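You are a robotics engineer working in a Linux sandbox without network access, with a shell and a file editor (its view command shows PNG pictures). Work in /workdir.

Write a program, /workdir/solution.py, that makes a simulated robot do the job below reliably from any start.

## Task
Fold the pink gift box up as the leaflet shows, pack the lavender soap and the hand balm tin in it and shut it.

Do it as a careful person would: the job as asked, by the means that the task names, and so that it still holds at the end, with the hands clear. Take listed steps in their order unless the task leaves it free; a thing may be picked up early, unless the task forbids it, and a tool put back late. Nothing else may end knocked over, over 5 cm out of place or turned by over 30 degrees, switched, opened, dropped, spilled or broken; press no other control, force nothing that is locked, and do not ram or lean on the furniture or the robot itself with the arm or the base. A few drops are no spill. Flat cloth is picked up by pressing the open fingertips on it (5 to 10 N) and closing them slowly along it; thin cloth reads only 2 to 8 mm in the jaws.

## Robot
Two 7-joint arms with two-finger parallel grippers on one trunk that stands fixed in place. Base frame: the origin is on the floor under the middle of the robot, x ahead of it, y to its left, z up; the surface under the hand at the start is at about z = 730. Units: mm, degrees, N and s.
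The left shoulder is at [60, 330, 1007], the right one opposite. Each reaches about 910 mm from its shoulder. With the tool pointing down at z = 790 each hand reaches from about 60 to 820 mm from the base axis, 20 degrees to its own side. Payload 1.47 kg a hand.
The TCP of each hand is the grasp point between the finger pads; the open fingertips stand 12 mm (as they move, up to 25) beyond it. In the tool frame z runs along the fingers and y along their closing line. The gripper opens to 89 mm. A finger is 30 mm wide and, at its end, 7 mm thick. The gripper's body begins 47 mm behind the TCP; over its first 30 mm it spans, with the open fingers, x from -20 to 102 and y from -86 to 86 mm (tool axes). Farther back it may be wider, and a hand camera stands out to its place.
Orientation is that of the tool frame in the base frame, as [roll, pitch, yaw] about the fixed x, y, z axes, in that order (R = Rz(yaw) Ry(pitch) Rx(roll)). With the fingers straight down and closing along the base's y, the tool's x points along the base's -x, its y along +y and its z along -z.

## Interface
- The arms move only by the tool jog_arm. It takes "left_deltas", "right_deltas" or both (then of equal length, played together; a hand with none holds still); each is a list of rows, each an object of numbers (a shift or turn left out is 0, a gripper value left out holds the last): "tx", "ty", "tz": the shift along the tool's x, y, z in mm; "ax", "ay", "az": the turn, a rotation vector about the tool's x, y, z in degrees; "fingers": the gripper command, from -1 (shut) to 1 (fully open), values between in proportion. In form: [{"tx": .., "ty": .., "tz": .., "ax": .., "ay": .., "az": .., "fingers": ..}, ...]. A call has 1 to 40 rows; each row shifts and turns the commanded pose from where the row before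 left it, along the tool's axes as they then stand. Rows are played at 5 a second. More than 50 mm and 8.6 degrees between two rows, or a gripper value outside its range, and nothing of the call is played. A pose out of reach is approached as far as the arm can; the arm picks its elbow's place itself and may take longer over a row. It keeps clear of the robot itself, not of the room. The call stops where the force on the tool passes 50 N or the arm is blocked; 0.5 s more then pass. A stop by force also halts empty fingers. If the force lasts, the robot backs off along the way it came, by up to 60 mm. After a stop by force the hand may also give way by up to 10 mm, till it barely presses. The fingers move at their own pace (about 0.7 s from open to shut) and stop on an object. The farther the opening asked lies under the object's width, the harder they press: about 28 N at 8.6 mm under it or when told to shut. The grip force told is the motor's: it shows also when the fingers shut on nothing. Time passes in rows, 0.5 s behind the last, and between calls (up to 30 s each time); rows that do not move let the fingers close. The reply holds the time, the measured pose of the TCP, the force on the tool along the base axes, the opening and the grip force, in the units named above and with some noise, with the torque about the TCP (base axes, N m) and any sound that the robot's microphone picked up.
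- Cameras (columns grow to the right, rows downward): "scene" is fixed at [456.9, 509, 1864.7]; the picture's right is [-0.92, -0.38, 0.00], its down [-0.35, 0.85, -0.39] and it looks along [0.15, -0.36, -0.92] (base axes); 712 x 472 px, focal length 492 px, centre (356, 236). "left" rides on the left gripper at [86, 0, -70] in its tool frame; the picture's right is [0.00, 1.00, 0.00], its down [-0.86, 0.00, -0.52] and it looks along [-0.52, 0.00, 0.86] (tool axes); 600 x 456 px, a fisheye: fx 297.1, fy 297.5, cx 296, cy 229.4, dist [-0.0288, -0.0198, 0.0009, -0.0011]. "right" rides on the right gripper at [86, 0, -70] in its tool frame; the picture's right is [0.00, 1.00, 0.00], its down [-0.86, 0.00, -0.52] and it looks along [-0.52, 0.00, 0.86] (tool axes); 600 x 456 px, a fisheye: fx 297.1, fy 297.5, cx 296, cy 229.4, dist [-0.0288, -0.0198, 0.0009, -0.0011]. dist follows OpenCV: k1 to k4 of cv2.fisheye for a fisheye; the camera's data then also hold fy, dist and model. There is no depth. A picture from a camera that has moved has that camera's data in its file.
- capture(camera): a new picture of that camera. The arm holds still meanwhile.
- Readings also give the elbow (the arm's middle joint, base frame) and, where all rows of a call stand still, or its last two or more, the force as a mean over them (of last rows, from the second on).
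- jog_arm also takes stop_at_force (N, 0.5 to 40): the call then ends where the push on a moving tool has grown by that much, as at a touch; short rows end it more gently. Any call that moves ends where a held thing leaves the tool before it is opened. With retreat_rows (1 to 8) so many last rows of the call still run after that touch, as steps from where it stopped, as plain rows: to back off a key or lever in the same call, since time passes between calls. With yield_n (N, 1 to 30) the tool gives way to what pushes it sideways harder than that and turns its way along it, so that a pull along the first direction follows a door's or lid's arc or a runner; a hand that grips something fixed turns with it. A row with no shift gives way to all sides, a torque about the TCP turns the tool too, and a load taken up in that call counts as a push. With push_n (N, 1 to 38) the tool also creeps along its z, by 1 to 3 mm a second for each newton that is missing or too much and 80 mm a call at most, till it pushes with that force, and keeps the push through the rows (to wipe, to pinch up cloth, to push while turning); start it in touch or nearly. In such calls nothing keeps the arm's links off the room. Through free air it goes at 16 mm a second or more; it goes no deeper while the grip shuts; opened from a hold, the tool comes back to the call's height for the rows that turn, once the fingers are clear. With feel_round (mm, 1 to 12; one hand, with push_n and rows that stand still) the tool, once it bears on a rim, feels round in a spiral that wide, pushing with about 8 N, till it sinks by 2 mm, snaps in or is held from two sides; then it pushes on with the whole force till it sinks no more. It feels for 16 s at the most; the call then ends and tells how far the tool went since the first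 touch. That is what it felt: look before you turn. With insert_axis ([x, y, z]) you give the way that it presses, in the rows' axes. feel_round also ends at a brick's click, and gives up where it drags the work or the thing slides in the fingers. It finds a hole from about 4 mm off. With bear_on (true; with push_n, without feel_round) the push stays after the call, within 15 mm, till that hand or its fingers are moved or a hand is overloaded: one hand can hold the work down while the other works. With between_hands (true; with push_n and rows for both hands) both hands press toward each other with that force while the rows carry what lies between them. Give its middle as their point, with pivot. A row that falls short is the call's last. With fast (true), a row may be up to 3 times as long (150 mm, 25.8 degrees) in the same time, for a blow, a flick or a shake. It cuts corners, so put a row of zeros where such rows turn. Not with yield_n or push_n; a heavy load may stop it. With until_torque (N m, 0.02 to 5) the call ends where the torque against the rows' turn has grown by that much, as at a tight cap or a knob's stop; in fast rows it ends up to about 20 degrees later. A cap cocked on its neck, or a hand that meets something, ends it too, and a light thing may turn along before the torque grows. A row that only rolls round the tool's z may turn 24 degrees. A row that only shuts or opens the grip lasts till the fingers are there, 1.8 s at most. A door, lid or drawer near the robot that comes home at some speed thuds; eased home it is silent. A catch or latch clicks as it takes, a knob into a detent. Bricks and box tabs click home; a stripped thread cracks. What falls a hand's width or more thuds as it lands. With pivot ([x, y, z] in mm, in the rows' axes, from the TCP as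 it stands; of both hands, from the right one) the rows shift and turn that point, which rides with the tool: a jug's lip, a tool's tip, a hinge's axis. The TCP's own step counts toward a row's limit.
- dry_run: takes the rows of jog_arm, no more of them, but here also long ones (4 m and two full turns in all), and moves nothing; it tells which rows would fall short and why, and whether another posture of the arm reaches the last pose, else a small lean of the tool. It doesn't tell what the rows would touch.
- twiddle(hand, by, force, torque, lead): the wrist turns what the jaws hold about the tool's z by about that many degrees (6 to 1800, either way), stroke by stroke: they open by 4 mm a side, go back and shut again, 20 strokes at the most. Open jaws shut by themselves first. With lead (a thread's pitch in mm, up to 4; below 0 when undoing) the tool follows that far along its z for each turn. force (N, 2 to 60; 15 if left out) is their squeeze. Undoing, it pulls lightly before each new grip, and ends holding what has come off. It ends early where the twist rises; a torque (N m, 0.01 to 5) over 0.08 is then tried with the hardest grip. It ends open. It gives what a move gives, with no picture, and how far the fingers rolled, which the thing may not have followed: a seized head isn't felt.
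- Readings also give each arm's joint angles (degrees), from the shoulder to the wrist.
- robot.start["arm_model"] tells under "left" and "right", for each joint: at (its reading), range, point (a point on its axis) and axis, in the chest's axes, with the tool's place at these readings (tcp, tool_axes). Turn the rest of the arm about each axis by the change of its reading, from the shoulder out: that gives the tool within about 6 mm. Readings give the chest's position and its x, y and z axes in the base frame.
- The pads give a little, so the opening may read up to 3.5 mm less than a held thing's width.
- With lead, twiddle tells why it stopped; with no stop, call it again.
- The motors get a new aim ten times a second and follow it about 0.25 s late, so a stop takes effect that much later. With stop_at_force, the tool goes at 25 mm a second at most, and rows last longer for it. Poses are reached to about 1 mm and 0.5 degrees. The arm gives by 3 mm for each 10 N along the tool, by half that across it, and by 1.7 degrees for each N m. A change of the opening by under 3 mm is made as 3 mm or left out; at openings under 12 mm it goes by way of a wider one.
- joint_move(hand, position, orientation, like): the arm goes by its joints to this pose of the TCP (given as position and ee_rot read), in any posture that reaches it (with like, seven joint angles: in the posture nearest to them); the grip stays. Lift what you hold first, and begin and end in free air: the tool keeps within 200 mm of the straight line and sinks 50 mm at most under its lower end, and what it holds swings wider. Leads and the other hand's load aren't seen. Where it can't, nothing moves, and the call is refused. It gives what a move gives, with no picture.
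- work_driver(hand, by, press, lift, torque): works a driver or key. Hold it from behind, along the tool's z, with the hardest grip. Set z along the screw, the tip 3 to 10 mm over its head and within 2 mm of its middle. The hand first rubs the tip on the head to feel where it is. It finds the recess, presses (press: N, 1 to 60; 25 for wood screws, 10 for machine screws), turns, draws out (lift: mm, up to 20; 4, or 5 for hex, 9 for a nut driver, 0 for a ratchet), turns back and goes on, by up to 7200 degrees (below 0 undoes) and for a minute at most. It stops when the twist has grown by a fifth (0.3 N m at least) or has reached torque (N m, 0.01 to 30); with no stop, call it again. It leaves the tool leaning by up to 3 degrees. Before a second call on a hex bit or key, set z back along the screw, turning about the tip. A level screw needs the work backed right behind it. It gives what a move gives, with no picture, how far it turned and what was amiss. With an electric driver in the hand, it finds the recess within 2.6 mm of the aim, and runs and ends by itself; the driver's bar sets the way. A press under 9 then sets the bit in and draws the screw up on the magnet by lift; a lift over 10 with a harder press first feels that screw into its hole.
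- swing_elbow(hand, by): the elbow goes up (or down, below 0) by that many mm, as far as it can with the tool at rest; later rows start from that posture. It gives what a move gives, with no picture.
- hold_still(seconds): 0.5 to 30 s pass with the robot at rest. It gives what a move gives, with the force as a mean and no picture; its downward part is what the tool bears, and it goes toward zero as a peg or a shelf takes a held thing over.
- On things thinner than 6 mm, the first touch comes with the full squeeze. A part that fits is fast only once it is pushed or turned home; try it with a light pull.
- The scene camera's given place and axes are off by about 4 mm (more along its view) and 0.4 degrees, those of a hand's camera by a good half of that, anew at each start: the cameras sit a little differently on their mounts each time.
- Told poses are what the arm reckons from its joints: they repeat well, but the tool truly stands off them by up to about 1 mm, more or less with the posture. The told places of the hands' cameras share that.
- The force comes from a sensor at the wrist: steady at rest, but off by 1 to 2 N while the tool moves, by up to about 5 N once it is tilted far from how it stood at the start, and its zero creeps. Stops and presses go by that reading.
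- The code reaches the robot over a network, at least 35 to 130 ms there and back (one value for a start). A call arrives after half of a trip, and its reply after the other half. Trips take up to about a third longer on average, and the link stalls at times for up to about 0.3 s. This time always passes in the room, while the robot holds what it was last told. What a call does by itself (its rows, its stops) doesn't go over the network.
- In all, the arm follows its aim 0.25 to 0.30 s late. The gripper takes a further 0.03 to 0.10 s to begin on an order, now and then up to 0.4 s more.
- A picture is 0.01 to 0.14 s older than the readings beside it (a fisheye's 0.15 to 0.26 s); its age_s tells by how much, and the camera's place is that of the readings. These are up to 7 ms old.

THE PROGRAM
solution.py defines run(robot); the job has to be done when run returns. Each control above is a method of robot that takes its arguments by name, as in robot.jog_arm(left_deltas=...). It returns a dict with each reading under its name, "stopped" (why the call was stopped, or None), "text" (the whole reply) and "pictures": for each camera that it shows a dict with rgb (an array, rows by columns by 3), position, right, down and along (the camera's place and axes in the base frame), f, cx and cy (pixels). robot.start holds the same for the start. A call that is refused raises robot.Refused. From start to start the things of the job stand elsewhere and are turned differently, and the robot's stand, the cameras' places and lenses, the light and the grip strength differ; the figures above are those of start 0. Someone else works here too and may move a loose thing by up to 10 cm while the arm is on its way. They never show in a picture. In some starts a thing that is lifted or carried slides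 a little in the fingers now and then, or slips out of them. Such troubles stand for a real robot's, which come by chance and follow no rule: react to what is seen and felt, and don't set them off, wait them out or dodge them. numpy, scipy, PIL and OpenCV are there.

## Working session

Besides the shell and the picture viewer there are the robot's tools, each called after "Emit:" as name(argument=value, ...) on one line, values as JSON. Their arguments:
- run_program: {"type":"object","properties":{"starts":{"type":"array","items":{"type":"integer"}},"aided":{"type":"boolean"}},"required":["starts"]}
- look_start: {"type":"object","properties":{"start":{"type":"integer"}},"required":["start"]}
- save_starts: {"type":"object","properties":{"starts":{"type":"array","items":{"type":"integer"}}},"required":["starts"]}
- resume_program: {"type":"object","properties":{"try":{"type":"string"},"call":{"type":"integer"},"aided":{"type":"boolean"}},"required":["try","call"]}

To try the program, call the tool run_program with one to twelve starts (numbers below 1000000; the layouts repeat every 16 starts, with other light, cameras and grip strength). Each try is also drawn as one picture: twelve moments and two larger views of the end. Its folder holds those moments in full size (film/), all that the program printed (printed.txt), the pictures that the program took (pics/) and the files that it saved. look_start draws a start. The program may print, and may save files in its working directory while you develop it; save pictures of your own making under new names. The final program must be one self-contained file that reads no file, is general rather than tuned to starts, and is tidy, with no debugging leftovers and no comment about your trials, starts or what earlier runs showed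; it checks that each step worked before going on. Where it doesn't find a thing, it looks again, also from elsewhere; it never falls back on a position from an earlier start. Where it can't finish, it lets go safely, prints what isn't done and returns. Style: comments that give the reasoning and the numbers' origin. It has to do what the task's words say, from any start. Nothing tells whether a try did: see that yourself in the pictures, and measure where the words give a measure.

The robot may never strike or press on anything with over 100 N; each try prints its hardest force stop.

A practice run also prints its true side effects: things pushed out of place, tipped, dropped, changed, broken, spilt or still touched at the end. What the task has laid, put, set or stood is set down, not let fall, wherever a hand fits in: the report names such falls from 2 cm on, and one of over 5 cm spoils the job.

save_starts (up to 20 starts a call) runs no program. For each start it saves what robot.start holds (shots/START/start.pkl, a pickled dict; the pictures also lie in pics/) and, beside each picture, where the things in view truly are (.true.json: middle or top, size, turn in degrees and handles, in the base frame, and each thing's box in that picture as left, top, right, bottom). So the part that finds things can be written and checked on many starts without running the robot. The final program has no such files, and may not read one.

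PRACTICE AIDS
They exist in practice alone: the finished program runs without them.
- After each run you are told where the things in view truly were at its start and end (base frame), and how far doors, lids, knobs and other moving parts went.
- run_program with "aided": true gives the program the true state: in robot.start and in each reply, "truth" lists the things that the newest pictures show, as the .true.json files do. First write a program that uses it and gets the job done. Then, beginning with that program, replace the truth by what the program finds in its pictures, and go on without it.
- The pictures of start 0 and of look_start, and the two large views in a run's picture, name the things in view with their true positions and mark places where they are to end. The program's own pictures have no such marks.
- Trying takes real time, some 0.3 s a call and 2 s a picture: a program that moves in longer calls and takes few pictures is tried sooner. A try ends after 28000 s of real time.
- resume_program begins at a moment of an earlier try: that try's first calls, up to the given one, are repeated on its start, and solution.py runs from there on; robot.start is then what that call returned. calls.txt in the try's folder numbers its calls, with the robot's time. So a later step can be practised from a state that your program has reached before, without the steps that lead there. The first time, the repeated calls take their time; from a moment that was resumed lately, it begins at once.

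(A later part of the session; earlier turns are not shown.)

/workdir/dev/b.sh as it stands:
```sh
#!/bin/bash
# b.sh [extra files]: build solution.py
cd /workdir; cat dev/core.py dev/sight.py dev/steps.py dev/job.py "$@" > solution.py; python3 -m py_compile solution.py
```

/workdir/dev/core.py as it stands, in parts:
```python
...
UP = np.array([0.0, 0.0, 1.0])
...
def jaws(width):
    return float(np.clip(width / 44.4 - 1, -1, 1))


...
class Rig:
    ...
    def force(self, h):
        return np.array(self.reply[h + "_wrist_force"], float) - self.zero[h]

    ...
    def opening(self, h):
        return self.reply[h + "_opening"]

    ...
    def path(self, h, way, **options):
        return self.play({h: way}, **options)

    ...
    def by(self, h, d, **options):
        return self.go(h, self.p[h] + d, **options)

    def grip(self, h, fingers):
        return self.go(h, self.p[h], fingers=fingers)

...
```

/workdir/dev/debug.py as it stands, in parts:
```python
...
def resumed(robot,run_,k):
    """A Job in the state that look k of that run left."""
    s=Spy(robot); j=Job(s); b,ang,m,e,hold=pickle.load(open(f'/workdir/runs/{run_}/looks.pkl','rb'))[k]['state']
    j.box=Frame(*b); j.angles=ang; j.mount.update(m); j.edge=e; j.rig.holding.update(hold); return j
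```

Emit:
run_program(starts=[2,7,12], aided=true)

```text
start 2: the program ran to its end; ended at 680 s after 423 calls; force stops 0; side effects: none; picture: runs/048_start2/film.png
truly, at the start (base frame, mm): pink gift box middle [557.0, -32.0, 731.0], turned -37.0 degrees; lavender soap middle [524.0, 265.0, 739.0], turned 82.0 degrees; pink gift box inside top [560.0, -28.0, 732.0], turned -37.0 degrees; hand balm tin middle [531.0, -282.0, 739.0], turned -87.0 degrees; pink gift box right front ear middle [593.0, -159.0, 731.0], turned to -0.0 degrees (shut 90.0, open 0.0); pink gift box front wall middle [508.0, -97.0, 731.0], turned to 0.0 degrees (shut 90.0, open 0.0); pink gift box right outer wall middle [651.0, -102.0, 731.0], turned to -0.0 degrees (shut 90.0, open 0.0); pink gift box right wall top middle [677.0, -122.0, 731.0], turned to -0.0 degrees (shut 90.0, open 0.0); pink gift box right inner wall middle [703.0, -142.0, 731.0], turned to -0.0 degrees (shut 90.0, open 0.0); pink gift box left front ear middle [425.0, -32.0, 731.0], turned to -0.0 degrees (shut 90.0, open 0.0); pink gift box left inner wall middle [412.0, 79.0, 731.0], turned to -0.0 degrees (shut 90.0, open 0.0); pink gift box left wall top middle [438.0, 59.0, 731.0], turned to -0.0 degrees (shut 90.0, open 0.0); pink gift box left back ear middle [522.0, 96.0, 731.0], turned to 0.0 degrees (shut 90.0, open 0.0); pink gift box left outer wall middle [464.0, 39.0, 731.0], turned to -0.0 degrees (shut 90.0, open 0.0); pink gift box left lid wing middle [576.0, 160.0, 731.0], turned to 0.0 degrees (shut 90.0, open 0.0); pink gift box right back ear middle [690.0, -31.0, 731.0], turned to 0.0 degrees (shut 90.0, open 0.0)
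truly, at the end (base frame, mm): pink gift box right wall top middle [528.0, 84.0, 793.0], turned to 87.7 degrees (shut 90.0, open 0.0); pink gift box left wall top middle [529.0, -83.0, 793.0], turned to 87.7 degrees (shut 90.0, open 0.0); pink gift box right lid wing middle [528.0, 78.0, 768.0], turned to 90.6 degrees (shut 90.0, open 0.0); pink gift box left lid wing middle [529.0, -77.0, 768.0], turned to 90.0 degrees (shut 90.0, open 0.0); pink gift box right outer wall middle [528.0, 87.0, 762.0], turned to 89.6 degrees (shut 90.0, open 0.0); pink gift box lid middle [529.0, 1.0, 791.0], turned to 91.1 degrees (shut 90.0, open 0.0); pink gift box right inner wall middle [528.0, 82.0, 763.0], turned to 91.6 degrees (shut 90.0, open 0.0); pink gift box left outer wall middle [529.0, -85.0, 762.0], turned to 89.6 degrees (shut 90.0, open 0.0); pink gift box left inner wall middle [529.0, -80.0, 763.0], turned to 91.6 degrees (shut 90.0, open 0.0); pink gift box back wall middle [478.0, 0.0, 762.0], turned to 91.2 degrees (shut 90.0, open 0.0); pink gift box front wall middle [580.0, 1.0, 762.0], turned to 89.2 degrees (shut 90.0, open 0.0); gift box leaflet middle [893.0, 68.0, 863.0], turned -79.0 degrees
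truly, parts that move: pink gift box right front ear turns from 90 (shut) to 0 (open) degrees: -0 at the start, -20.1 to 151.2 on the way, 89.5 at the end; pink gift box front wall turns from 90 (shut) to 0 (open) degrees: 0 at the start, 0 to 146.6 on the way, 89.2 at the end; pink gift box right outer wall turns from 90 (shut) to 0 (open) degrees: -0 at the start, -0 to 90.4 on the way, 89.6 at the end; pink gift box right wall top turns from 90 (shut) to 0 (open) degrees: -0 at the start, -0.3 to 102.1 on the way, 87.7 at the end; pink gift box right inner wall turns from 90 (shut) to 0 (open) degrees: -0 at the start, -0 to 106 on the way, 91.6 at the end; pink gift box left front ear turns from 90 (shut) to 0 (open) degrees: -0 at the start, -20.1 to 149.6 on the way, 89.4 at the end; pink gift box left inner wall turns from 90 (shut) to 0 (open) degrees: -0 at the start, -0 to 106.4 on the way, 91.6 at the end; pink gift box left wall top turns from 90 (shut) to 0 (open) degrees: -0 at the start, -0.1 to 102.4 on the way, 87.7 at the end
The box is folded, packed and shut.
peaks {'drag': 14, 'press': 15, 'fold_front': 14, 'overfold': 13, 'fold_back': 15} end front=89 fe-=90 fe+=90 back=90 be-=90 be+=90 o-=90 i+=92 t+=87 o+=90 i-=92 t-=87 tuck=88 lid=91 w-=91 w+=90

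start 7: the program ran to its end; ended at 705 s after 437 calls; force stops 0; side effects: none; picture: runs/048_start7/film.png
truly, at the start (base frame, mm): pink gift box middle [602.0, 35.0, 731.0], turned -158.0 degrees; lavender soap middle [562.0, 350.0, 739.0], turned -35.0 degrees; pink gift box inside top [604.0, 31.0, 732.0], turned -158.0 degrees; hand balm tin middle [596.0, -255.0, 739.0], turned -100.0 degrees; pink gift box front wall middle [572.0, 111.0, 731.0], turned to 0.0 degrees (shut 90.0, open 0.0); pink gift box right front ear middle [474.0, 70.0, 731.0], turned to -0.0 degrees (shut 90.0, open 0.0); pink gift box left front ear middle [671.0, 149.0, 731.0], turned to -0.0 degrees (shut 90.0, open 0.0); pink gift box right outer wall middle [494.0, -9.0, 731.0], turned to -0.0 degrees (shut 90.0, open 0.0); pink gift box right wall top middle [463.0, -21.0, 731.0], turned to -0.0 degrees (shut 90.0, open 0.0); pink gift box right inner wall middle [433.0, -33.0, 731.0], turned to -0.0 degrees (shut 90.0, open 0.0); pink gift box left outer wall middle [711.0, 79.0, 731.0], turned to -0.0 degrees (shut 90.0, open 0.0); pink gift box right lid wing middle [570.0, -154.0, 731.0], turned to 0.0 degrees (shut 90.0, open 0.0); pink gift box left wall top middle [742.0, 91.0, 731.0], turned to -0.0 degrees (shut 90.0, open 0.0); pink gift box right back ear middle [534.0, -79.0, 731.0], turned to 0.0 degrees (shut 90.0, open 0.0); pink gift box back wall middle [633.0, -41.0, 731.0], turned to -0.0 degrees (shut 90.0, open 0.0); pink gift box left inner wall middle [772.0, 103.0, 731.0], turned to -0.0 degrees (shut 90.0, open 0.0)
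truly, at the end (base frame, mm): pink gift box right wall top middle [533.0, 82.0, 793.0], turned to 87.9 degrees (shut 90.0, open 0.0); pink gift box left wall top middle [532.0, -85.0, 793.0], turned to 88.1 degrees (shut 90.0, open 0.0); pink gift box right lid wing middle [533.0, 77.0, 768.0], turned to 89.1 degrees (shut 90.0, open 0.0); pink gift box left lid wing middle [532.0, -79.0, 768.0], turned to 89.1 degrees (shut 90.0, open 0.0); pink gift box lid middle [533.0, -1.0, 791.0], turned to 91.1 degrees (shut 90.0, open 0.0); pink gift box right outer wall middle [533.0, 85.0, 762.0], turned to 89.6 degrees (shut 90.0, open 0.0); pink gift box right inner wall middle [533.0, 80.0, 763.0], turned to 91.4 degrees (shut 90.0, open 0.0); pink gift box left outer wall middle [532.0, -87.0, 762.0], turned to 89.6 degrees (shut 90.0, open 0.0); pink gift box left inner wall middle [532.0, -82.0, 763.0], turned to 91.2 degrees (shut 90.0, open 0.0); pink gift box back wall middle [482.0, -1.0, 762.0], turned to 91.2 degrees (shut 90.0, open 0.0); pink gift box front wall middle [584.0, -2.0, 762.0], turned to 89.2 degrees (shut 90.0, open 0.0); pink gift box tuck flap middle [582.0, -2.0, 761.0], turned to 88.5 degrees (shut 90.0, open 0.0)
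truly, parts that move: pink gift box front wall turns from 90 (shut) to 0 (open) degrees: 0 at the start, 0 to 148.1 on the way, 89.2 at the end; pink gift box right front ear turns from 90 (shut) to 0 (open) degrees: -0 at the start, -24.4 to 149.1 on the way, 89.4 at the end; pink gift box left front ear turns from 90 (shut) to 0 (open) degrees: -0 at the start, -24.4 to 150.9 on the way, 89.4 at the end; pink gift box right outer wall turns from 90 (shut) to 0 (open) degrees: -0 at the start, -0 to 90.4 on the way, 89.6 at the end; pink gift box right wall top turns from 90 (shut) to 0 (open) degrees: -0 at the start, -0.3 to 100.7 on the way, 87.9 at the end; pink gift box right inner wall turns from 90 (shut) to 0 (open) degrees: -0 at the start, -0 to 103.2 on the way, 91.4 at the end; pink gift box left outer wall turns from 90 (shut) to 0 (open) degrees: -0 at the start, -0 to 90.4 on the way, 89.6 at the end; pink gift box right lid wing turns from 90 (shut) to 0 (open) degrees: 0 at the start, 0 to 158.7 on the way, 89.1 at the end
The box is folded, packed and shut.
peaks {'drag': 11, 'press': 15, 'fold_front': 13, 'overfold': 13, 'fold_back': 13} end front=90 fe-=90 fe+=90 back=91 be-=90 be+=90 o-=90 i+=92 t+=88 o+=90 i-=92 t-=88 tuck=88 lid=91 w-=89 w+=89

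start 12: the program ran to its end; ended at 526 s after 298 calls; force stops 1, the hardest at 52 N; side effects: none; picture: runs/048_start12/film.png
truly, at the start (base frame, mm): pink gift box middle [618.0, -38.0, 731.0], turned -114.0 degrees; lavender soap middle [715.0, 367.0, 739.0], turned -133.0 degrees; pink gift box inside top [622.0, -40.0, 732.0], turned -114.0 degrees; hand balm tin middle [617.0, -288.0, 739.0], turned -95.0 degrees; pink gift box right front ear middle [501.0, -101.0, 731.0], turned to -0.0 degrees (shut 90.0, open 0.0); pink gift box right inner wall middle [542.0, -204.0, 731.0], turned to -0.0 degrees (shut 90.0, open 0.0); pink gift box right wall top middle [556.0, -175.0, 731.0], turned to -0.0 degrees (shut 90.0, open 0.0); pink gift box right outer wall middle [570.0, -145.0, 731.0], turned to -0.0 degrees (shut 90.0, open 0.0); pink gift box front wall middle [544.0, -4.0, 731.0], turned to 0.0 degrees (shut 90.0, open 0.0); pink gift box right back ear middle [648.0, -168.0, 731.0], turned to 0.0 degrees (shut 90.0, open 0.0); pink gift box left front ear middle [589.0, 91.0, 731.0], turned to -0.0 degrees (shut 90.0, open 0.0); pink gift box back wall middle [693.0, -72.0, 731.0], turned to -0.0 degrees (shut 90.0, open 0.0); pink gift box right lid wing middle [725.0, -197.0, 731.0], turned to 0.0 degrees (shut 90.0, open 0.0); pink gift box left outer wall middle [667.0, 68.0, 731.0], turned to -0.0 degrees (shut 90.0, open 0.0); pink gift box left wall top middle [681.0, 99.0, 731.0], turned to -0.0 degrees (shut 90.0, open 0.0); pink gift box left inner wall middle [694.0, 128.0, 731.0], turned to -0.0 degrees (shut 90.0, open 0.0)
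truly, at the end (base frame, mm): pink gift box middle [558.0, 0.0, 731.0], turned 90.0 degrees; lavender soap middle [573.0, 451.0, 739.0], turned -179.0 degrees; pink gift box inside top [554.0, 0.0, 732.0], turned 90.0 degrees; hand balm tin middle [652.0, -449.0, 739.0], turned -95.0 degrees; pink gift box tuck flap middle [493.0, 0.0, 920.0], turned to 1.1 degrees (shut 90.0, open 0.0); pink gift box left lid wing middle [499.0, -101.0, 843.0], turned to 0.6 degrees (shut 90.0, open 0.0); pink gift box right lid wing middle [499.0, 100.0, 843.0], turned to 0.7 degrees (shut 90.0, open 0.0); pink gift box lid middle [498.0, 0.0, 843.0], turned to -0.1 degrees (shut 90.0, open 0.0); pink gift box right inner wall middle [558.0, 95.0, 793.0], turned to 52.9 degrees (shut 90.0, open 0.0); pink gift box left wall top middle [558.0, -84.0, 793.0], turned to 84.4 degrees (shut 90.0, open 0.0); pink gift box right wall top middle [558.0, 124.0, 781.0], turned to 57.5 degrees (shut 90.0, open 0.0); pink gift box left back ear middle [527.0, -84.0, 762.0], turned to 89.4 degrees (shut 90.0, open 0.0); pink gift box left inner wall middle [558.0, -81.0, 763.0], turned to 94.9 degrees (shut 90.0, open 0.0); pink gift box left outer wall middle [558.0, -86.0, 762.0], turned to 89.6 degrees (shut 90.0, open 0.0); pink gift box right back ear middle [527.0, 85.0, 762.0], turned to 85.0 degrees (shut 90.0, open 0.0); pink gift box right front ear middle [588.0, 85.0, 761.0], turned to 85.7 degrees (shut 90.0, open 0.0)
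truly, parts that move: pink gift box right front ear turns from 90 (shut) to 0 (open) degrees: -0 at the start, -20.9 to 149.5 on the way, 85.7 at the end; pink gift box right inner wall turns from 90 (shut) to 0 (open) degrees: -0 at the start, -0 to 92.2 on the way, 52.9 at the end; pink gift box right wall top turns from 90 (shut) to 0 (open) degrees: -0 at the start, -0.3 to 102.7 on the way, 57.5 at the end; pink gift box right outer wall turns from 90 (shut) to 0 (open) degrees: -0 at the start, -0 to 90.5 on the way, 51.6 at the end; pink gift box front wall turns from 90 (shut) to 0 (open) degrees: 0 at the start, 0 to 146.9 on the way, 88.2 at the end; pink gift box right back ear turns from 90 (shut) to 0 (open) degrees: 0 at the start, -21.8 to 151.7 on the way, 85 at the end; pink gift box left front ear turns from 90 (shut) to 0 (open) degrees: -0 at the start, -20.9 to 149.7 on the way, 89.4 at the end; pink gift box back wall turns from 90 (shut) to 0 (open) degrees: -0 at the start, -0 to 150 on the way, 85.7 at the end
folding a side wall: stopped in row 14 (left hand): the force on the tool passed its limit at 52 N (the readings are from after the stop); the commanded pose is now the measured one
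Stopped: folding a side wall did not work. Not done: fold the side walls, press the tabs home, pack the soap, pack the tin, fold the lid's flaps, shut the lid.
peaks {'drag': 10, 'press': 16, 'fold_front': 14, 'overfold': 14, 'fold_back': 12, 'roll_side': 17} end front=88 fe-=86 fe+=90 back=86 be-=85 be+=90 o-=52 i+=96 t+=84 o+=90 i-=53 t-=58
```

```bash
cd /workdir && grep -n "SEE" runs/048_start12/spy.txt | tail -9 | cut -c1-200; awk '/raise_side|roll_side|roll:|back_off|SEE look/' runs/048_start12/spy.txt | tail -62 | cut -c1-200
```

```text
213:  SEE look 24 [ 556.7   -1.5 -180. ] err [ 0.5 -1.1 -0.2] q=0.54
229:  SEE look 25 [ 557.1   -1.5 -179.8] err [ 0.9 -1.1 -0. ] q=0.59 fe+=86/84 be+=86/87
253:  SEE look 26 [ 557.3   -3.1 -179.7] err [ 0.5 -2.3  0.1] q=0.57 o+=92/90
260:  SEE look 27 [ 556.9   -2.4 -179.8] err [-0.1 -1.3  0.2] q=0.69
265:  SEE confirm 28 [ 557.8   -1.8 -179.5] err [ 0.8 -1.   0.4] q=0.71
270:  SEE look 29 [ 558.7   -1.1 -179.8] err [ 0.9 -0.1  0.1] q=0.57
294:  SEE look 30 [558.7   2.5 179.7] err [ 0.7  3.3 -0.3] q=0.47 o-=53/51
319:  SEE look 31 [558.8   2.6 179.6] err [ 0.8  2.7 -0.4] q=0.50 o-=54/52
332:  SEE look 32 [558.1  -1.6 179.5] err [ 0.1 -1.5 -0.5] q=0.62 o-=49/52
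210 383.5 roll_side:809 achieve r[ 562 -112  823] F[1 1 0] o54.8    o+=90 fe+=90 be+=90
211 385.0 roll_side:809 achieve r[562 -88 816] F[0 0 0] o55.2    t+=31 i+=14
212 386.5 roll_side:809 achieve l[609  43 782] F[1 3 0] o1.9 r[563 -79 807] F[ 1 -1  2] o55.6    t+=55
213 387.9 roll_side:809 achieve l[609  41 782] F[0 0 0] o1.9 r[562 -75 798] F[0 1 1] o55.2    t+=79 i+=12
214 389.4 roll_side:809 achieve r[562 -74 790] F[0 1 1] o47.5    t+=99
215 391.4 roll_side:809 achieve r[562 -76 781] F[0 2 0] o34.8    i+=39
216 392.9 roll_side:809 achieve r[561 -80 776] F[0 2 0] o19.6    i+=61
217 394.9 roll_side:809 achieve l[609  40 782] F[ 1 -2 -1] o1.9 r[562 -81 775] F[-1  3  3] o17.6    pink[557  -2 731  91   0] i+=65
218 395.8 roll_side:810 achieve r[562 -81 776] F[-1  6  4] o17.6    i+=67
219 397.2 roll_side:810 achieve r[563 -82 776] F[-1  4  5] o15.1    i+=80 t+=89
220 399.4 roll_side:811 achieve l[608  41 782] F[0 0 0] o1.9 r[563 -83 776] F[0 1 0] o23.6    i+=96 t+=83
221 400.4 roll_side:811 achieve r[561 -85 843] F[0 1 0] o23.6   
  SEE look 26 [ 557.3   -3.1 -179.7] err [ 0.5 -2.3  0.1] q=0.57 o+=92/90
  SEE look 27 [ 556.9   -2.4 -179.8] err [-0.1 -1.3  0.2] q=0.69
  SEE look 29 [ 558.7   -1.1 -179.8] err [ 0.9 -0.1  0.1] q=0.57
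241 428.5 raise_side:790 achieve l[564 255 758] F[ 0  1 -1] o0.0   
242 430.0 roll:611 raise_side l[564 255 758] F[0 1 0] o0.0 r[610 -52 788] F[0 1 0] o1.9    pink[557  -2 745  90   9]
243 431.8 raise_side:792 achieve l[564 217 764] F[0 1 0] o0.0   
244 433.3 roll:611 raise_side l[564 217 764] F[ 0  1 -1] o0.0 r[610 -43 782] F[0 1 0] o1.9    pink[558  -1 731  90   0] i-=6 t-=7 o-=13
245 436.4 raise_side:794 achieve l[564 146 837] F[ 0  1 -1] o0.0    o-=64 fe-=87
246 437.8 roll_side:809 achieve l[564 136 823] F[0 1 0] o49.6    o-=77 be-=88
247 439.3 roll_side:809 achieve l[564 110 823] F[0 1 0] o54.8    o-=90 fe-=90 be-=90
248 440.8 roll_side:809 achieve l[564  85 817] F[0 3 0] o55.2 r[611 -44 782] F[ 0 -1  0] o1.9    t-=30 i-=14
249 442.2 roll_side:809 achieve l[565  77 808] F[0 5 3] o55.6 r[611 -45 782] F[ 0 -2 -1] o1.9    t-=54
250 443.9 roll_side:809 achieve l[564  72 798] F[0 1 0] o54.8 r[610 -43 782] F[ 0  1 -1] o1.9    t-=79 i-=12
251 445.3 roll_side:809 achieve l[565  72 790] F[0 0 0] o49.6    t-=100
252 447.3 roll_side:809 achieve l[565  74 782] F[0 0 0] o35.5    t-=102 i-=35
253 448.8 roll_side:809 achieve l[565  78 777] F[0 0 0] o20.4    i-=58
254 450.8 roll_side:809 achieve l[565  78 776] F[ 0 -2  3] o17.6    pink[558   1 731  90   0] i-=64 t-=100
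255 451.7 roll_side:810 achieve l[565  79 776] F[ 0 -3  4] o17.2   
256 453.1 roll_side:810 achieve l[565  79 777] F[-1 -3  4] o16.3 r[610 -42 782] F[ 0  4 -2] o1.9    i-=71 t-=95
257 454.6 roll_side:811 achieve l[565  80 776] F[0 0 0] o24.0 r[611 -43 782] F[0 2 0] o1.9    i-=76 t-=87
258 455.9 roll_side:811 achieve l[565  83 844] F[0 1 0] o23.6    i-=42 t-=58 fe-=86 be-=85 o-=51
  SEE look 30 [558.7   2.5 179.7] err [ 0.7  3.3 -0.3] q=0.47 o-=53/51
264 466.5 raise_side:790 achieve l[566 259 758] F[0 0 0] o0.0   
265 468.2 roll:611 raise_side l[565 258 758] F[0 0 0] o0.0 r[610 -53 788] F[0 2 1] o1.9    pink[558  -2 744  90   9] t+=84
266 469.8 raise_side:792 achieve l[565 219 764] F[ 0  1 -1] o0.0   
267 471.3 roll:611 raise_side l[565 220 764] F[0 1 0] o0.0 r[611 -44 782] F[0 1 0] o1.9    pink[558  -1 731  90   0]
268 474.4 raise_side:794 achieve l[564 150 837] F[ 0  1 -1] o0.0   
269 475.9 roll_side:809 achieve l[564 139 823] F[0 1 0] o49.9   
270 477.5 roll_side:809 achieve l[565 113 824] F[1 2 1] o54.4 r[611 -44 782] F[ 0 -1  0] o1.9    t-=74 i-=39 o-=58 be-=91
271 478.9 roll_side:809 achieve l[564  88 817] F[1 1 2] o55.6 r[610 -43 782] F[ 0 -1  0] o1.9    o-=81 fe-=89 be-=88
272 480.4 roll_side:809 achieve l[564  79 807] F[0 1 3] o56.9    o-=85
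273 482.4 roll_side:809 achieve l[564  75 799] F[0 1 3] o58.3    t-=79 i-=37
274 483.9 roll_side:809 achieve l[564  75 792] F[-1  1  3] o54.0    t-=82 o-=87
275 485.9 roll_side:809 achieve l[565  79 783] F[0 4 4] o37.9 r[611 -46 782] F[ 0 -3  0] o1.9    pink[559  -3 731  90   0] t-=94 o-=90 i-=64 be-=90
276 487.3 roll_side:809 achieve l[565  81 783] F[-3  3 10] o36.0 r[611 -46 782] F[ 0 -3  0] o1.9    i-=72 fe-=94
277 488.8 roll_side:809 achieve l[565  80 783] F[-6  2 16] o37.6   
278 489.7 roll_side:810 achieve l[566  80 783] F[-3 -2 15] o37.6   
279 490.6 roll_side:810 achieve l[566  80 783] F[-3 -1 15] o37.6   
280 497.1 roll_side:811 achieve l[565  84 784] F[-1  3  2] o34.0 r[611 -44 782] F[ 1 -2 -1] o1.9    pink[559  -1 731  90   0] t-=79 i-=92
281 498.2 roll_side:811 achieve l[563  85 842] F[0 1 0] o33.6 r[611 -43 782] F[ 0  1 -1] o1.9 stopped in row 2 (left hand): the held thing left the tool; the comman   i-=53 t-=58 fe-=86 be-=85 o-=52
282 499.1 roll_side:811 achieve l[565  86 843] F[0 0 0] o33.6   
  SEE look 31 [558.8   2.6 179.6] err [ 0.8  2.7 -0.4] q=0.50 o-=54/52
288 510.8 raise_side:790 achieve l[567 259 762] F[ 0  1 -1] o40.0 stopped in row 14 (left hand): the force on the tool passed its limit   
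289 511.9 back_off:883 achieve l[567 258 765] F[0 0 2] o49.6   
290 513.6 back_off:884 achieve l[567 308 813] F[0 0 0] o49.6   
291 515.5 rise:476 back_off l[ 567  310 1011] F[0 0 0] o49.6   
292 516.5 release:616 back_off r[610 -43 782] F[0 1 0] o13.9   
293 518.8 release:619 back_off r[ 655 -101  845] F[0 1 0] o13.9   
294 520.6 rise:476 back_off r[ 591 -124 1010] F[0 1 0] o13.9   
  SEE look 32 [558.1  -1.6 179.5] err [ 0.1 -1.5 -0.5] q=0.62 o-=49/52
```

View /workdir/runs/048_start2/film.png

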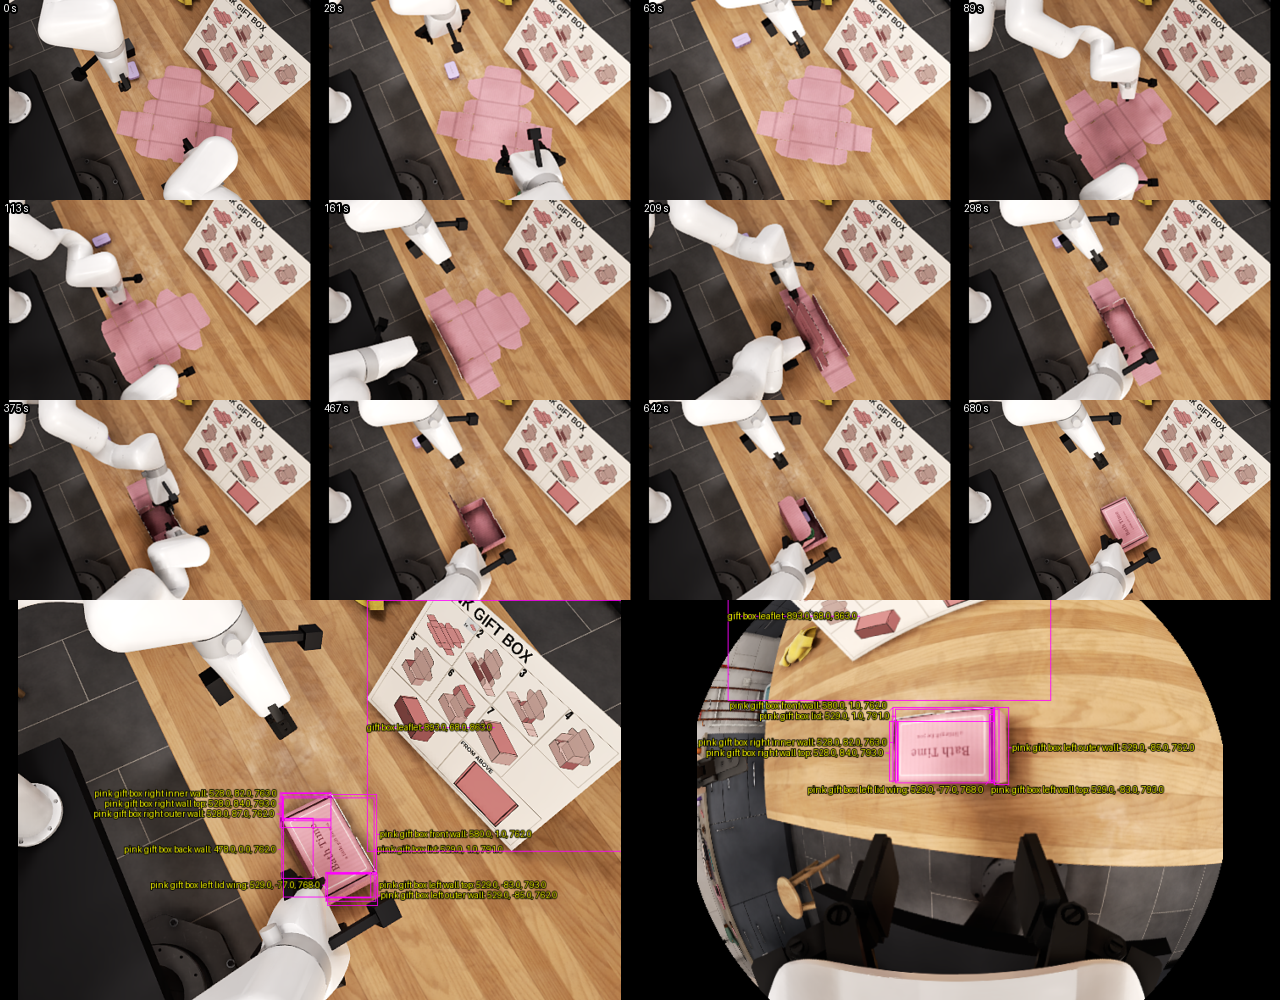

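```bash
cd /workdir && grep -h "roll_side:81[01]" runs/048_start2/spy.txt runs/048_start7/spy.txt | cut -c1-170; sed -n 250,260p runs/048_start12/calls.txt | cut -c1-150
cat > dev/m1.py <<'E'
def run(robot):
    j=resumed(robot,'048_start12',29); rig=j.rig; h='left'
    rig.grip(h,-1.0)
    for k in range(5): rig.path(h,[(rig.p[h],rig.R[h])]*2); print(rig.opening(h),rig.reply['left_grip_force'],rig.force(h))
    rig.grip(h,jaws(24)); rig.by(h,70*UP)
    print(j.rig.robot.ang)
E
dev/b.sh dev/debug.py dev/m1.py
```

```text
221 381.3 roll_side:810 achieve l[572  41 782] F[ 0 -4 -2] o2.0 r[526 -80 776] F[-1  5  5] o17.2   
222 382.6 roll_side:810 achieve l[573  42 782] F[-1 -1 -1] o2.0 r[527 -83 776] F[0 1 4] o6.4    i+=106 t+=74
223 384.5 roll_side:811 achieve l[573  42 782] F[ 0 -1  0] o2.0 r[526 -83 776] F[0 0 0] o23.6    i+=97 t+=82
224 385.5 roll_side:811 achieve r[525 -83 842] F[0 0 0] o23.6   
258 433.9 roll_side:810 achieve l[525  80 775] F[ 0 -4  4] o17.2 r[572 -41 781] F[ 0  3 -1] o2.0    i-=68 t-=98
259 435.3 roll_side:810 achieve l[526  83 775] F[0 0 6] o6.4 r[572 -43 781] F[1 0 0] o2.0    i-=106 t-=74
260 437.3 roll_side:811 achieve l[526  84 775] F[0 0 0] o23.6 r[572 -43 781] F[0 0 0] o2.0    i-=98 t-=82
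261 438.3 roll_side:811 achieve l[524  83 843] F[0 0 0] o23.6   
234 402.3 roll_side:810 achieve l[580  38 782] F[ 1 -4 -2] o2.0 r[530 -80 775] F[0 5 4] o17.2    i+=67 t+=98
235 403.7 roll_side:810 achieve l[580  40 782] F[ 1 -2 -2] o2.0 r[531 -83 775] F[-2  0  6] o6.5    i+=96 t+=84
236 405.1 roll_side:811 achieve l[580  41 782] F[ 0  0 -1] o2.0 r[530 -83 775] F[0 0 0] o23.6    pink[527   1 731  89   0] i+=95
237 406.3 roll_side:811 achieve r[530 -84 842] F[0 0 0] o23.6   
271 454.5 roll_side:810 achieve l[535  81 777] F[-1 -6  4] o17.2 r[578 -40 781] F[ 1  4 -1] o2.0    pink[526   3 731  89   0] i-=66
272 455.9 roll_side:810 achieve l[536  84 777] F[-2 -1  6] o6.5 r[578 -41 781] F[ 0  2 -1] o2.0    i-=103 t-=77
273 457.5 roll_side:811 achieve l[536  84 777] F[0 0 0] o24.5 r[578 -42 781] F[0 0 0] o2.0    pink[527   1 731  89   0] i-=97 t-=82
274 458.5 roll_side:811 achieve l[535  86 844] F[0 0 0] o24.5   
250 443.9 s jog_arm
251 445.3 s jog_arm
252 447.3 s jog_arm
253 448.8 s jog_arm
254 450.8 s jog_arm
255 451.7 s jog_arm
256 453.1 s jog_arm
257 454.6 s jog_arm
258 455.9 s jog_arm
259 457.5 s jog_arm
260 459.0 s joint_move
```

Emit:
resume_program(try="048_start12", call=255, aided=true)

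```text
start 12: the program ran to its end; ended at 462 s after 8 calls; force stops 0; side effects: gift box front is still touched; picture: runs/049_start12/film.png
truly, at the start (base frame, mm): pink gift box middle [618.0, -38.0, 731.0], turned -114.0 degrees; lavender soap middle [715.0, 367.0, 739.0], turned -133.0 degrees; pink gift box inside top [622.0, -40.0, 732.0], turned -114.0 degrees; hand balm tin middle [617.0, -288.0, 739.0], turned -95.0 degrees; pink gift box right front ear middle [501.0, -101.0, 731.0], turned to -0.0 degrees (shut 90.0, open 0.0); pink gift box right inner wall middle [542.0, -204.0, 731.0], turned to -0.0 degrees (shut 90.0, open 0.0); pink gift box right wall top middle [556.0, -175.0, 731.0], turned to -0.0 degrees (shut 90.0, open 0.0); pink gift box right outer wall middle [570.0, -145.0, 731.0], turned to -0.0 degrees (shut 90.0, open 0.0); pink gift box front wall middle [544.0, -4.0, 731.0], turned to 0.0 degrees (shut 90.0, open 0.0); pink gift box right back ear middle [648.0, -168.0, 731.0], turned to 0.0 degrees (shut 90.0, open 0.0); pink gift box left front ear middle [589.0, 91.0, 731.0], turned to -0.0 degrees (shut 90.0, open 0.0); pink gift box back wall middle [693.0, -72.0, 731.0], turned to -0.0 degrees (shut 90.0, open 0.0); pink gift box right lid wing middle [725.0, -197.0, 731.0], turned to 0.0 degrees (shut 90.0, open 0.0); pink gift box left outer wall middle [667.0, 68.0, 731.0], turned to -0.0 degrees (shut 90.0, open 0.0); pink gift box left wall top middle [681.0, 99.0, 731.0], turned to -0.0 degrees (shut 90.0, open 0.0); pink gift box left inner wall middle [694.0, 128.0, 731.0], turned to -0.0 degrees (shut 90.0, open 0.0)
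truly, at the end (base frame, mm): pink gift box middle [558.0, 0.0, 731.0], turned 90.0 degrees; lavender soap middle [573.0, 451.0, 739.0], turned -179.0 degrees; pink gift box inside top [554.0, 0.0, 732.0], turned 90.0 degrees; hand balm tin middle [652.0, -449.0, 739.0], turned -95.0 degrees; pink gift box front wall middle [610.0, 0.0, 762.0], turned to 88.2 degrees (shut 90.0, open 0.0); pink gift box right wall top middle [558.0, 84.0, 793.0], turned to 83.8 degrees (shut 90.0, open 0.0); pink gift box left front ear middle [588.0, -84.0, 761.0], turned to 89.4 degrees (shut 90.0, open 0.0); pink gift box left wall top middle [558.0, -84.0, 793.0], turned to 84.3 degrees (shut 90.0, open 0.0); pink gift box left inner wall middle [558.0, -81.0, 763.0], turned to 95.0 degrees (shut 90.0, open 0.0); pink gift box right lid wing middle [499.0, 100.0, 843.0], turned to 0.7 degrees (shut 90.0, open 0.0); pink gift box left outer wall middle [558.0, -86.0, 762.0], turned to 89.6 degrees (shut 90.0, open 0.0); pink gift box right inner wall middle [558.0, 81.0, 763.0], turned to 95.5 degrees (shut 90.0, open 0.0); pink gift box right outer wall middle [558.0, 86.0, 762.0], turned to 89.6 degrees (shut 90.0, open 0.0); pink gift box right front ear middle [588.0, 83.0, 761.0], turned to 89.4 degrees (shut 90.0, open 0.0); pink gift box right back ear middle [527.0, 83.0, 762.0], turned to 89.4 degrees (shut 90.0, open 0.0); pink gift box left back ear middle [527.0, -84.0, 762.0], turned to 89.4 degrees (shut 90.0, open 0.0)
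truly, parts that move: pink gift box right front ear turns from 90 (shut) to 0 (open) degrees: -0 at the start, -20.9 to 149.5 on the way, 89.4 at the end; pink gift box right inner wall turns from 90 (shut) to 0 (open) degrees: -0 at the start, -0 to 96.1 on the way, 95.5 at the end; pink gift box right wall top turns from 90 (shut) to 0 (open) degrees: -0 at the start, -0.3 to 102.7 on the way, 83.8 at the end; pink gift box right outer wall turns from 90 (shut) to 0 (open) degrees: -0 at the start, -0 to 90.4 on the way, 89.6 at the end; pink gift box front wall turns from 90 (shut) to 0 (open) degrees: 0 at the start, 0 to 146.9 on the way, 88.2 at the end; pink gift box right back ear turns from 90 (shut) to 0 (open) degrees: 0 at the start, -21.8 to 151.7 on the way, 89.4 at the end; pink gift box left front ear turns from 90 (shut) to 0 (open) degrees: -0 at the start, -20.9 to 149.7 on the way, 89.4 at the end; pink gift box back wall turns from 90 (shut) to 0 (open) degrees: -0 at the start, -0 to 150 on the way, 85.8 at the end
16.3 24.3 [-0.8 -2.5  4.2]
16.1 23.7 [-0.9 -2.6  4.4]
16.1 23.2 [-1.  -2.4  4.3]
16.1 24.3 [-1.  -2.2  4.6]
16.1 24.5 [-1.1 -2.1  4.4]
{('inner', -1): 96.1, ('top', -1): 83.2, ('outer', -1): 89.3, ('front ear', -1): 89.4, ('back ear', -1): 89.4, 'front': 88.5, ('front ear', 1): 89.4, ('top', 1): 84.3, ('inner', 1): 95.0, ('outer', 1): 89.6, ('back ear', 1): 89.4}
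```

```bash
cd /workdir; cat runs/049_start12/spy.txt | cut -c1-220; for s in 2 7; do grep -h "SEE\|press_tab\|click" runs/048_start$s/spy.txt | tail -42 | cut -c1-150; done
```

```text
0 451.7 resumed:1152 run l[565  79 776] F[ 0 -3  4] o17.2    pink[558   1 731  90   0] lave[ 573  451  739 -179    0] hand[ 652 -449  739  -95    0] i-=66 t-=99 o-=89 fe-=89 be-=89 front=88 fe+=89 t+=84 i+=95 o+=90 be+=8
1 452.6 run:1156 <module> l[565  79 776] F[-1 -3  4] o16.3 r[611 -42 782] F[ 0  4 -2] o1.9    i-=70 t-=96
2 453.7 run:1157 <module> l[565  79 776] F[-1 -2  4] o16.3 r[611 -42 782] F[ 0  4 -2] o1.9   
3 454.7 run:1157 <module> l[565  80 776] F[-1 -3  4] o16.1 r[611 -42 782] F[ 0  4 -2] o1.9    i-=72
4 455.8 run:1157 <module> l[565  80 776] F[-1 -2  4] o16.1 r[611 -42 782] F[ 0  4 -2] o1.9    t-=94
5 456.9 run:1157 <module> l[565  80 776] F[-1 -2  5] o16.1 r[611 -42 782] F[ 0  4 -2] o1.9   
6 457.9 run:1157 <module> l[565  80 776] F[-1 -2  4] o16.1 r[611 -42 782] F[ 0  4 -2] o1.9    i-=75
7 460.4 run:1158 <module> l[566  80 777] F[0 0 0] o23.6 r[611 -43 782] F[ 0  1 -1] o1.9    i-=96 t-=83
8 461.6 run:1158 <module> l[565  81 844] F[0 0 0] o23.6   
275 453.5 confirm:866 press_tab   
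  SEE confirm 32 [ 518.     1.5 -179.6] err [-2.   0.5  0.4] q=0.65
276 455.2 press_tab:686 lock l[526  83 829] F[0 0 0] o0.0   
277 457.3 land:493 press_tab l[527  82 819] F[-1  0  0] o0.0 stopped in row 8 (left hand): the force on the tool changed by as much   t-=87 i-=92
278 458.2 press:503 press_tab l[527  82 819] F[-3  0  5] o0.0   
279 459.0 press:503 press_tab l[527  81 819] F[-4  1 10] o0.0  click 
280 459.8 press:503 press_tab l[527  81 819] F[-4  1 13] o0.0    back=87
281 460.6 press:503 press_tab l[527  81 819] F[-3  0 14] o0.0   
282 461.6 let_go:508 press_tab l[525  83 850] F[ 0 -1  0] o0.0   
283 462.9 press_tab:690 lock l[525 163 850] F[-1  0  0] o0.0   
  SEE look 33 [ 518.1    1.  -179.8] err [-0.6 -0.4  0. ] q=0.92
288 470.3 come_over:488 press_tab r[ 518 -129 1010] F[0 0 1] o14.0   
289 471.4 press_tab:684 lock r[ 526 -134  953] F[0 0 1] o0.0   
290 471.4 confirm:866 press_tab   
291 471.4 confirm:866 press_tab   
  SEE confirm 34 [ 518.7    0.6 -179.6] err [-0.3 -0.8  0.3] q=0.77
292 473.1 press_tab:686 lock r[527 -81 830] F[0 0 1] o0.0   
293 475.1 land:493 press_tab r[527 -80 819] F[0 0 1] o0.0 stopped in row 7 (right hand): the force on the tool changed by as muc   t+=87 i+=92
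294 475.9 press:503 press_tab r[527 -80 819] F[-2  0  6] o0.0  click  front=89 back=89
295 476.8 press:503 press_tab r[527 -79 819] F[-3 -1 12] o0.0   
296 477.6 press:503 press_tab r[527 -79 819] F[-3  0 13] o0.0   
297 478.4 let_go:508 press_tab r[524 -81 851] F[0 0 0] o0.0    pink[518   2 731  90   0]
298 479.4 press_tab:690 lock r[ 525 -160  851] F[0 0 0] o0.0   
  SEE look 35 [ 521.2    1.2 -179.6] err [ 3.2 -0.5  0.4] q=0.61
  SEE lavender soap None [472.0, 451.0, 739.0]
  SEE lavender soap (array([471., 449.]), 0) [472.0, 451.0, 739.0]
  SEE look 38 [ 521.3    1.2 -179.7] err [ 3.3 -0.5  0.3] q=0.61
  SEE lavender soap (array([520.3,  25.2]), 0) [521.0, 27.0, 741.0]
  SEE hand balm tin None [553.0, -450.0, 739.0]
  SEE hand balm tin (array([ 551., -451.]), 0) [553.0, -450.0, 739.0]
  SEE look 42 [ 520.9    0.3 -179.7] err [2.5 0.3 0.5] q=0.59
  SEE hand balm tin (array([522.9, -31.7]), 0) [523.0, -31.0, 741.0]
  SEE confirm 44 [ 517.5   -0.4 -179.7] err [-0.5 -0.4  0.3] q=0.62
  SEE look 45 [ 525.6   -0.6 -179.3] err [ 4.5 -0.3  0.5] q=0.53
  SEE look 46 [ 525.7   -0.1 -177.9] err [ 3.7 -0.1  2.1] q=0.59 tuck=63/60 w-=92/91
  SEE look 47 [ 525.8   -0.  -179.1] err [ 3.8 -0.   0.9] q=0.68
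  SEE confirm 48 [ 525.9   -0.5 -179.5] err [ 3.9 -0.5  0.5] q=0.69
  SEE look 49 [ 526.8   -1.4 -178.5] err [ 0.9 -1.   0.5] q=0.58
  SEE look 50 [ 525.8   -1.2 -179.7] err [ 0.6 -1.  -0.4] q=0.63 tuck=61/60 w+=92/90
  SEE look 51 [ 525.5   -0.9 -179.3] err [ 0.2 -0.9  0.1] q=0.83
  SEE confirm 52 [ 525.9   -0.4 -179.3] err [ 0.9 -0.1 -0.2] q=0.82
  SEE look 53 [ 529.5    0.  -179.8] err [ 0.7 -0.5 -0. ] q=0.79 lid=90/91
  SEE confirm 34 [525.2   1.2 178.8] err [-0.9  0.1 -0.1] q=0.48
289 475.6 press_tab:686 lock l[536  82 828] F[0 0 0] o0.0   
290 477.5 land:493 press_tab l[536  82 820] F[0 1 0] o0.0 stopped in row 7 (left hand): the force on the tool changed by as much   t-=84 i-=95
291 478.3 press:503 press_tab l[536  82 819] F[-2  1  4] o0.0    t-=88 i-=92
292 479.1 press:503 press_tab l[536  81 819] F[-3  1  9] o0.0  click 
293 479.9 press:503 press_tab l[536  81 819] F[-3  1 12] o0.0   
294 480.8 let_go:508 press_tab l[534  84 850] F[0 0 0] o0.0   
295 482.6 press_tab:690 lock l[536 163 851] F[0 0 0] o0.0   
  SEE look 35 [528.1   0.4 179.1] err [ 2.1 -0.6 -0. ] q=0.86
300 489.8 come_over:488 press_tab r[ 526 -129 1010] F[ 0 -1  0] o13.9   
301 490.9 press_tab:684 lock r[ 533 -136  953] F[0 0 0] o0.0   
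302 490.9 confirm:866 press_tab   
303 490.9 confirm:866 press_tab   
  SEE confirm 36 [528.5   0.  179.3] err [ 2.4 -0.9  0.3] q=0.71
304 492.5 press_tab:686 lock r[534 -82 828] F[0 0 0] o0.0   
305 494.5 land:493 press_tab r[535 -82 820] F[0 0 0] o0.0 stopped in row 7 (right hand): the force on the tool changed by as muc   t+=88 i+=92
306 495.3 press:503 press_tab r[535 -81 819] F[-2 -1  5] o0.0  click  back=89
307 496.1 press:503 press_tab r[535 -81 819] F[-3  0 11] o0.0   
308 496.9 press:503 press_tab r[535 -81 819] F[-4 -1 12] o0.0   
309 497.8 press:503 press_tab r[535 -81 819] F[-2  0 11] o0.0   
310 498.6 press:503 press_tab r[535 -81 819] F[-2 -1 13] o0.0   
311 500.2 let_go:508 press_tab r[531 -83 850] F[0 0 0] o0.0    pink[523   0 731  89   0]
312 501.4 press_tab:690 lock r[ 530 -162  850] F[0 0 0] o0.0   
  SEE look 37 [526.5  -0.6 179.4] err [ 3.5 -0.3  0.6] q=0.56
  SEE lavender soap None [522.0, 451.0, 739.0]
  SEE lavender soap (array([519., 451.]), 0) [522.0, 451.0, 739.0]
  SEE look 40 [527.3   0.2 179.4] err [ 3.6 -0.4  0.4] q=0.50
  SEE lavender soap (array([532.3,  31.2]), 0) [532.0, 29.0, 741.0]
  SEE hand balm tin None [603.0, -449.0, 739.0]
  SEE hand balm tin (array([ 602., -450.]), 0) [603.0, -449.0, 739.0]
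  SEE look 44 [526.9  -1.5 179.1] err [ 2.6 -0.1  1. ] q=0.57
  SEE hand balm tin (array([525.9, -33.5]), 0) [526.0, -33.0, 741.0]
  SEE confirm 46 [525.   -2.  178.6] err [ 0.8 -0.7  0.4] q=0.64
  SEE look 47 [ 529.1   -2.3 -179.2] err [ 3.  -0.3  1.7] q=0.47
  SEE look 48 [ 529.2   -2.  -179.7] err [3.1 0.1 1.3] q=0.63 tuck=63/61 w-=92/89
  SEE look 49 [528.9  -2.1 179.5] err [ 2.6 -0.1  0.5] q=0.75
  SEE confirm 50 [529.2  -2.5 179.5] err [ 3.1 -0.6  0.6] q=0.68
  SEE look 51 [529.6  -3.4 179.5] err [ 2.6 -1.2  0.4] q=0.50
  SEE look 52 [529.4  -3.7 179.2] err [ 1.4 -1.   0. ] q=0.66 tuck=62/61 w+=92/89
  SEE look 53 [529.6  -3.1 179.4] err [ 1.6 -0.4  0.3] q=0.89
  SEE confirm 54 [529.4  -2.4 179.4] err [1.4 0.3 0.3] q=0.76
  SEE look 55 [533.8  -1.6 179.8] err [ 1.1 -0.6 -0.1] q=0.87 lid=85/91
```

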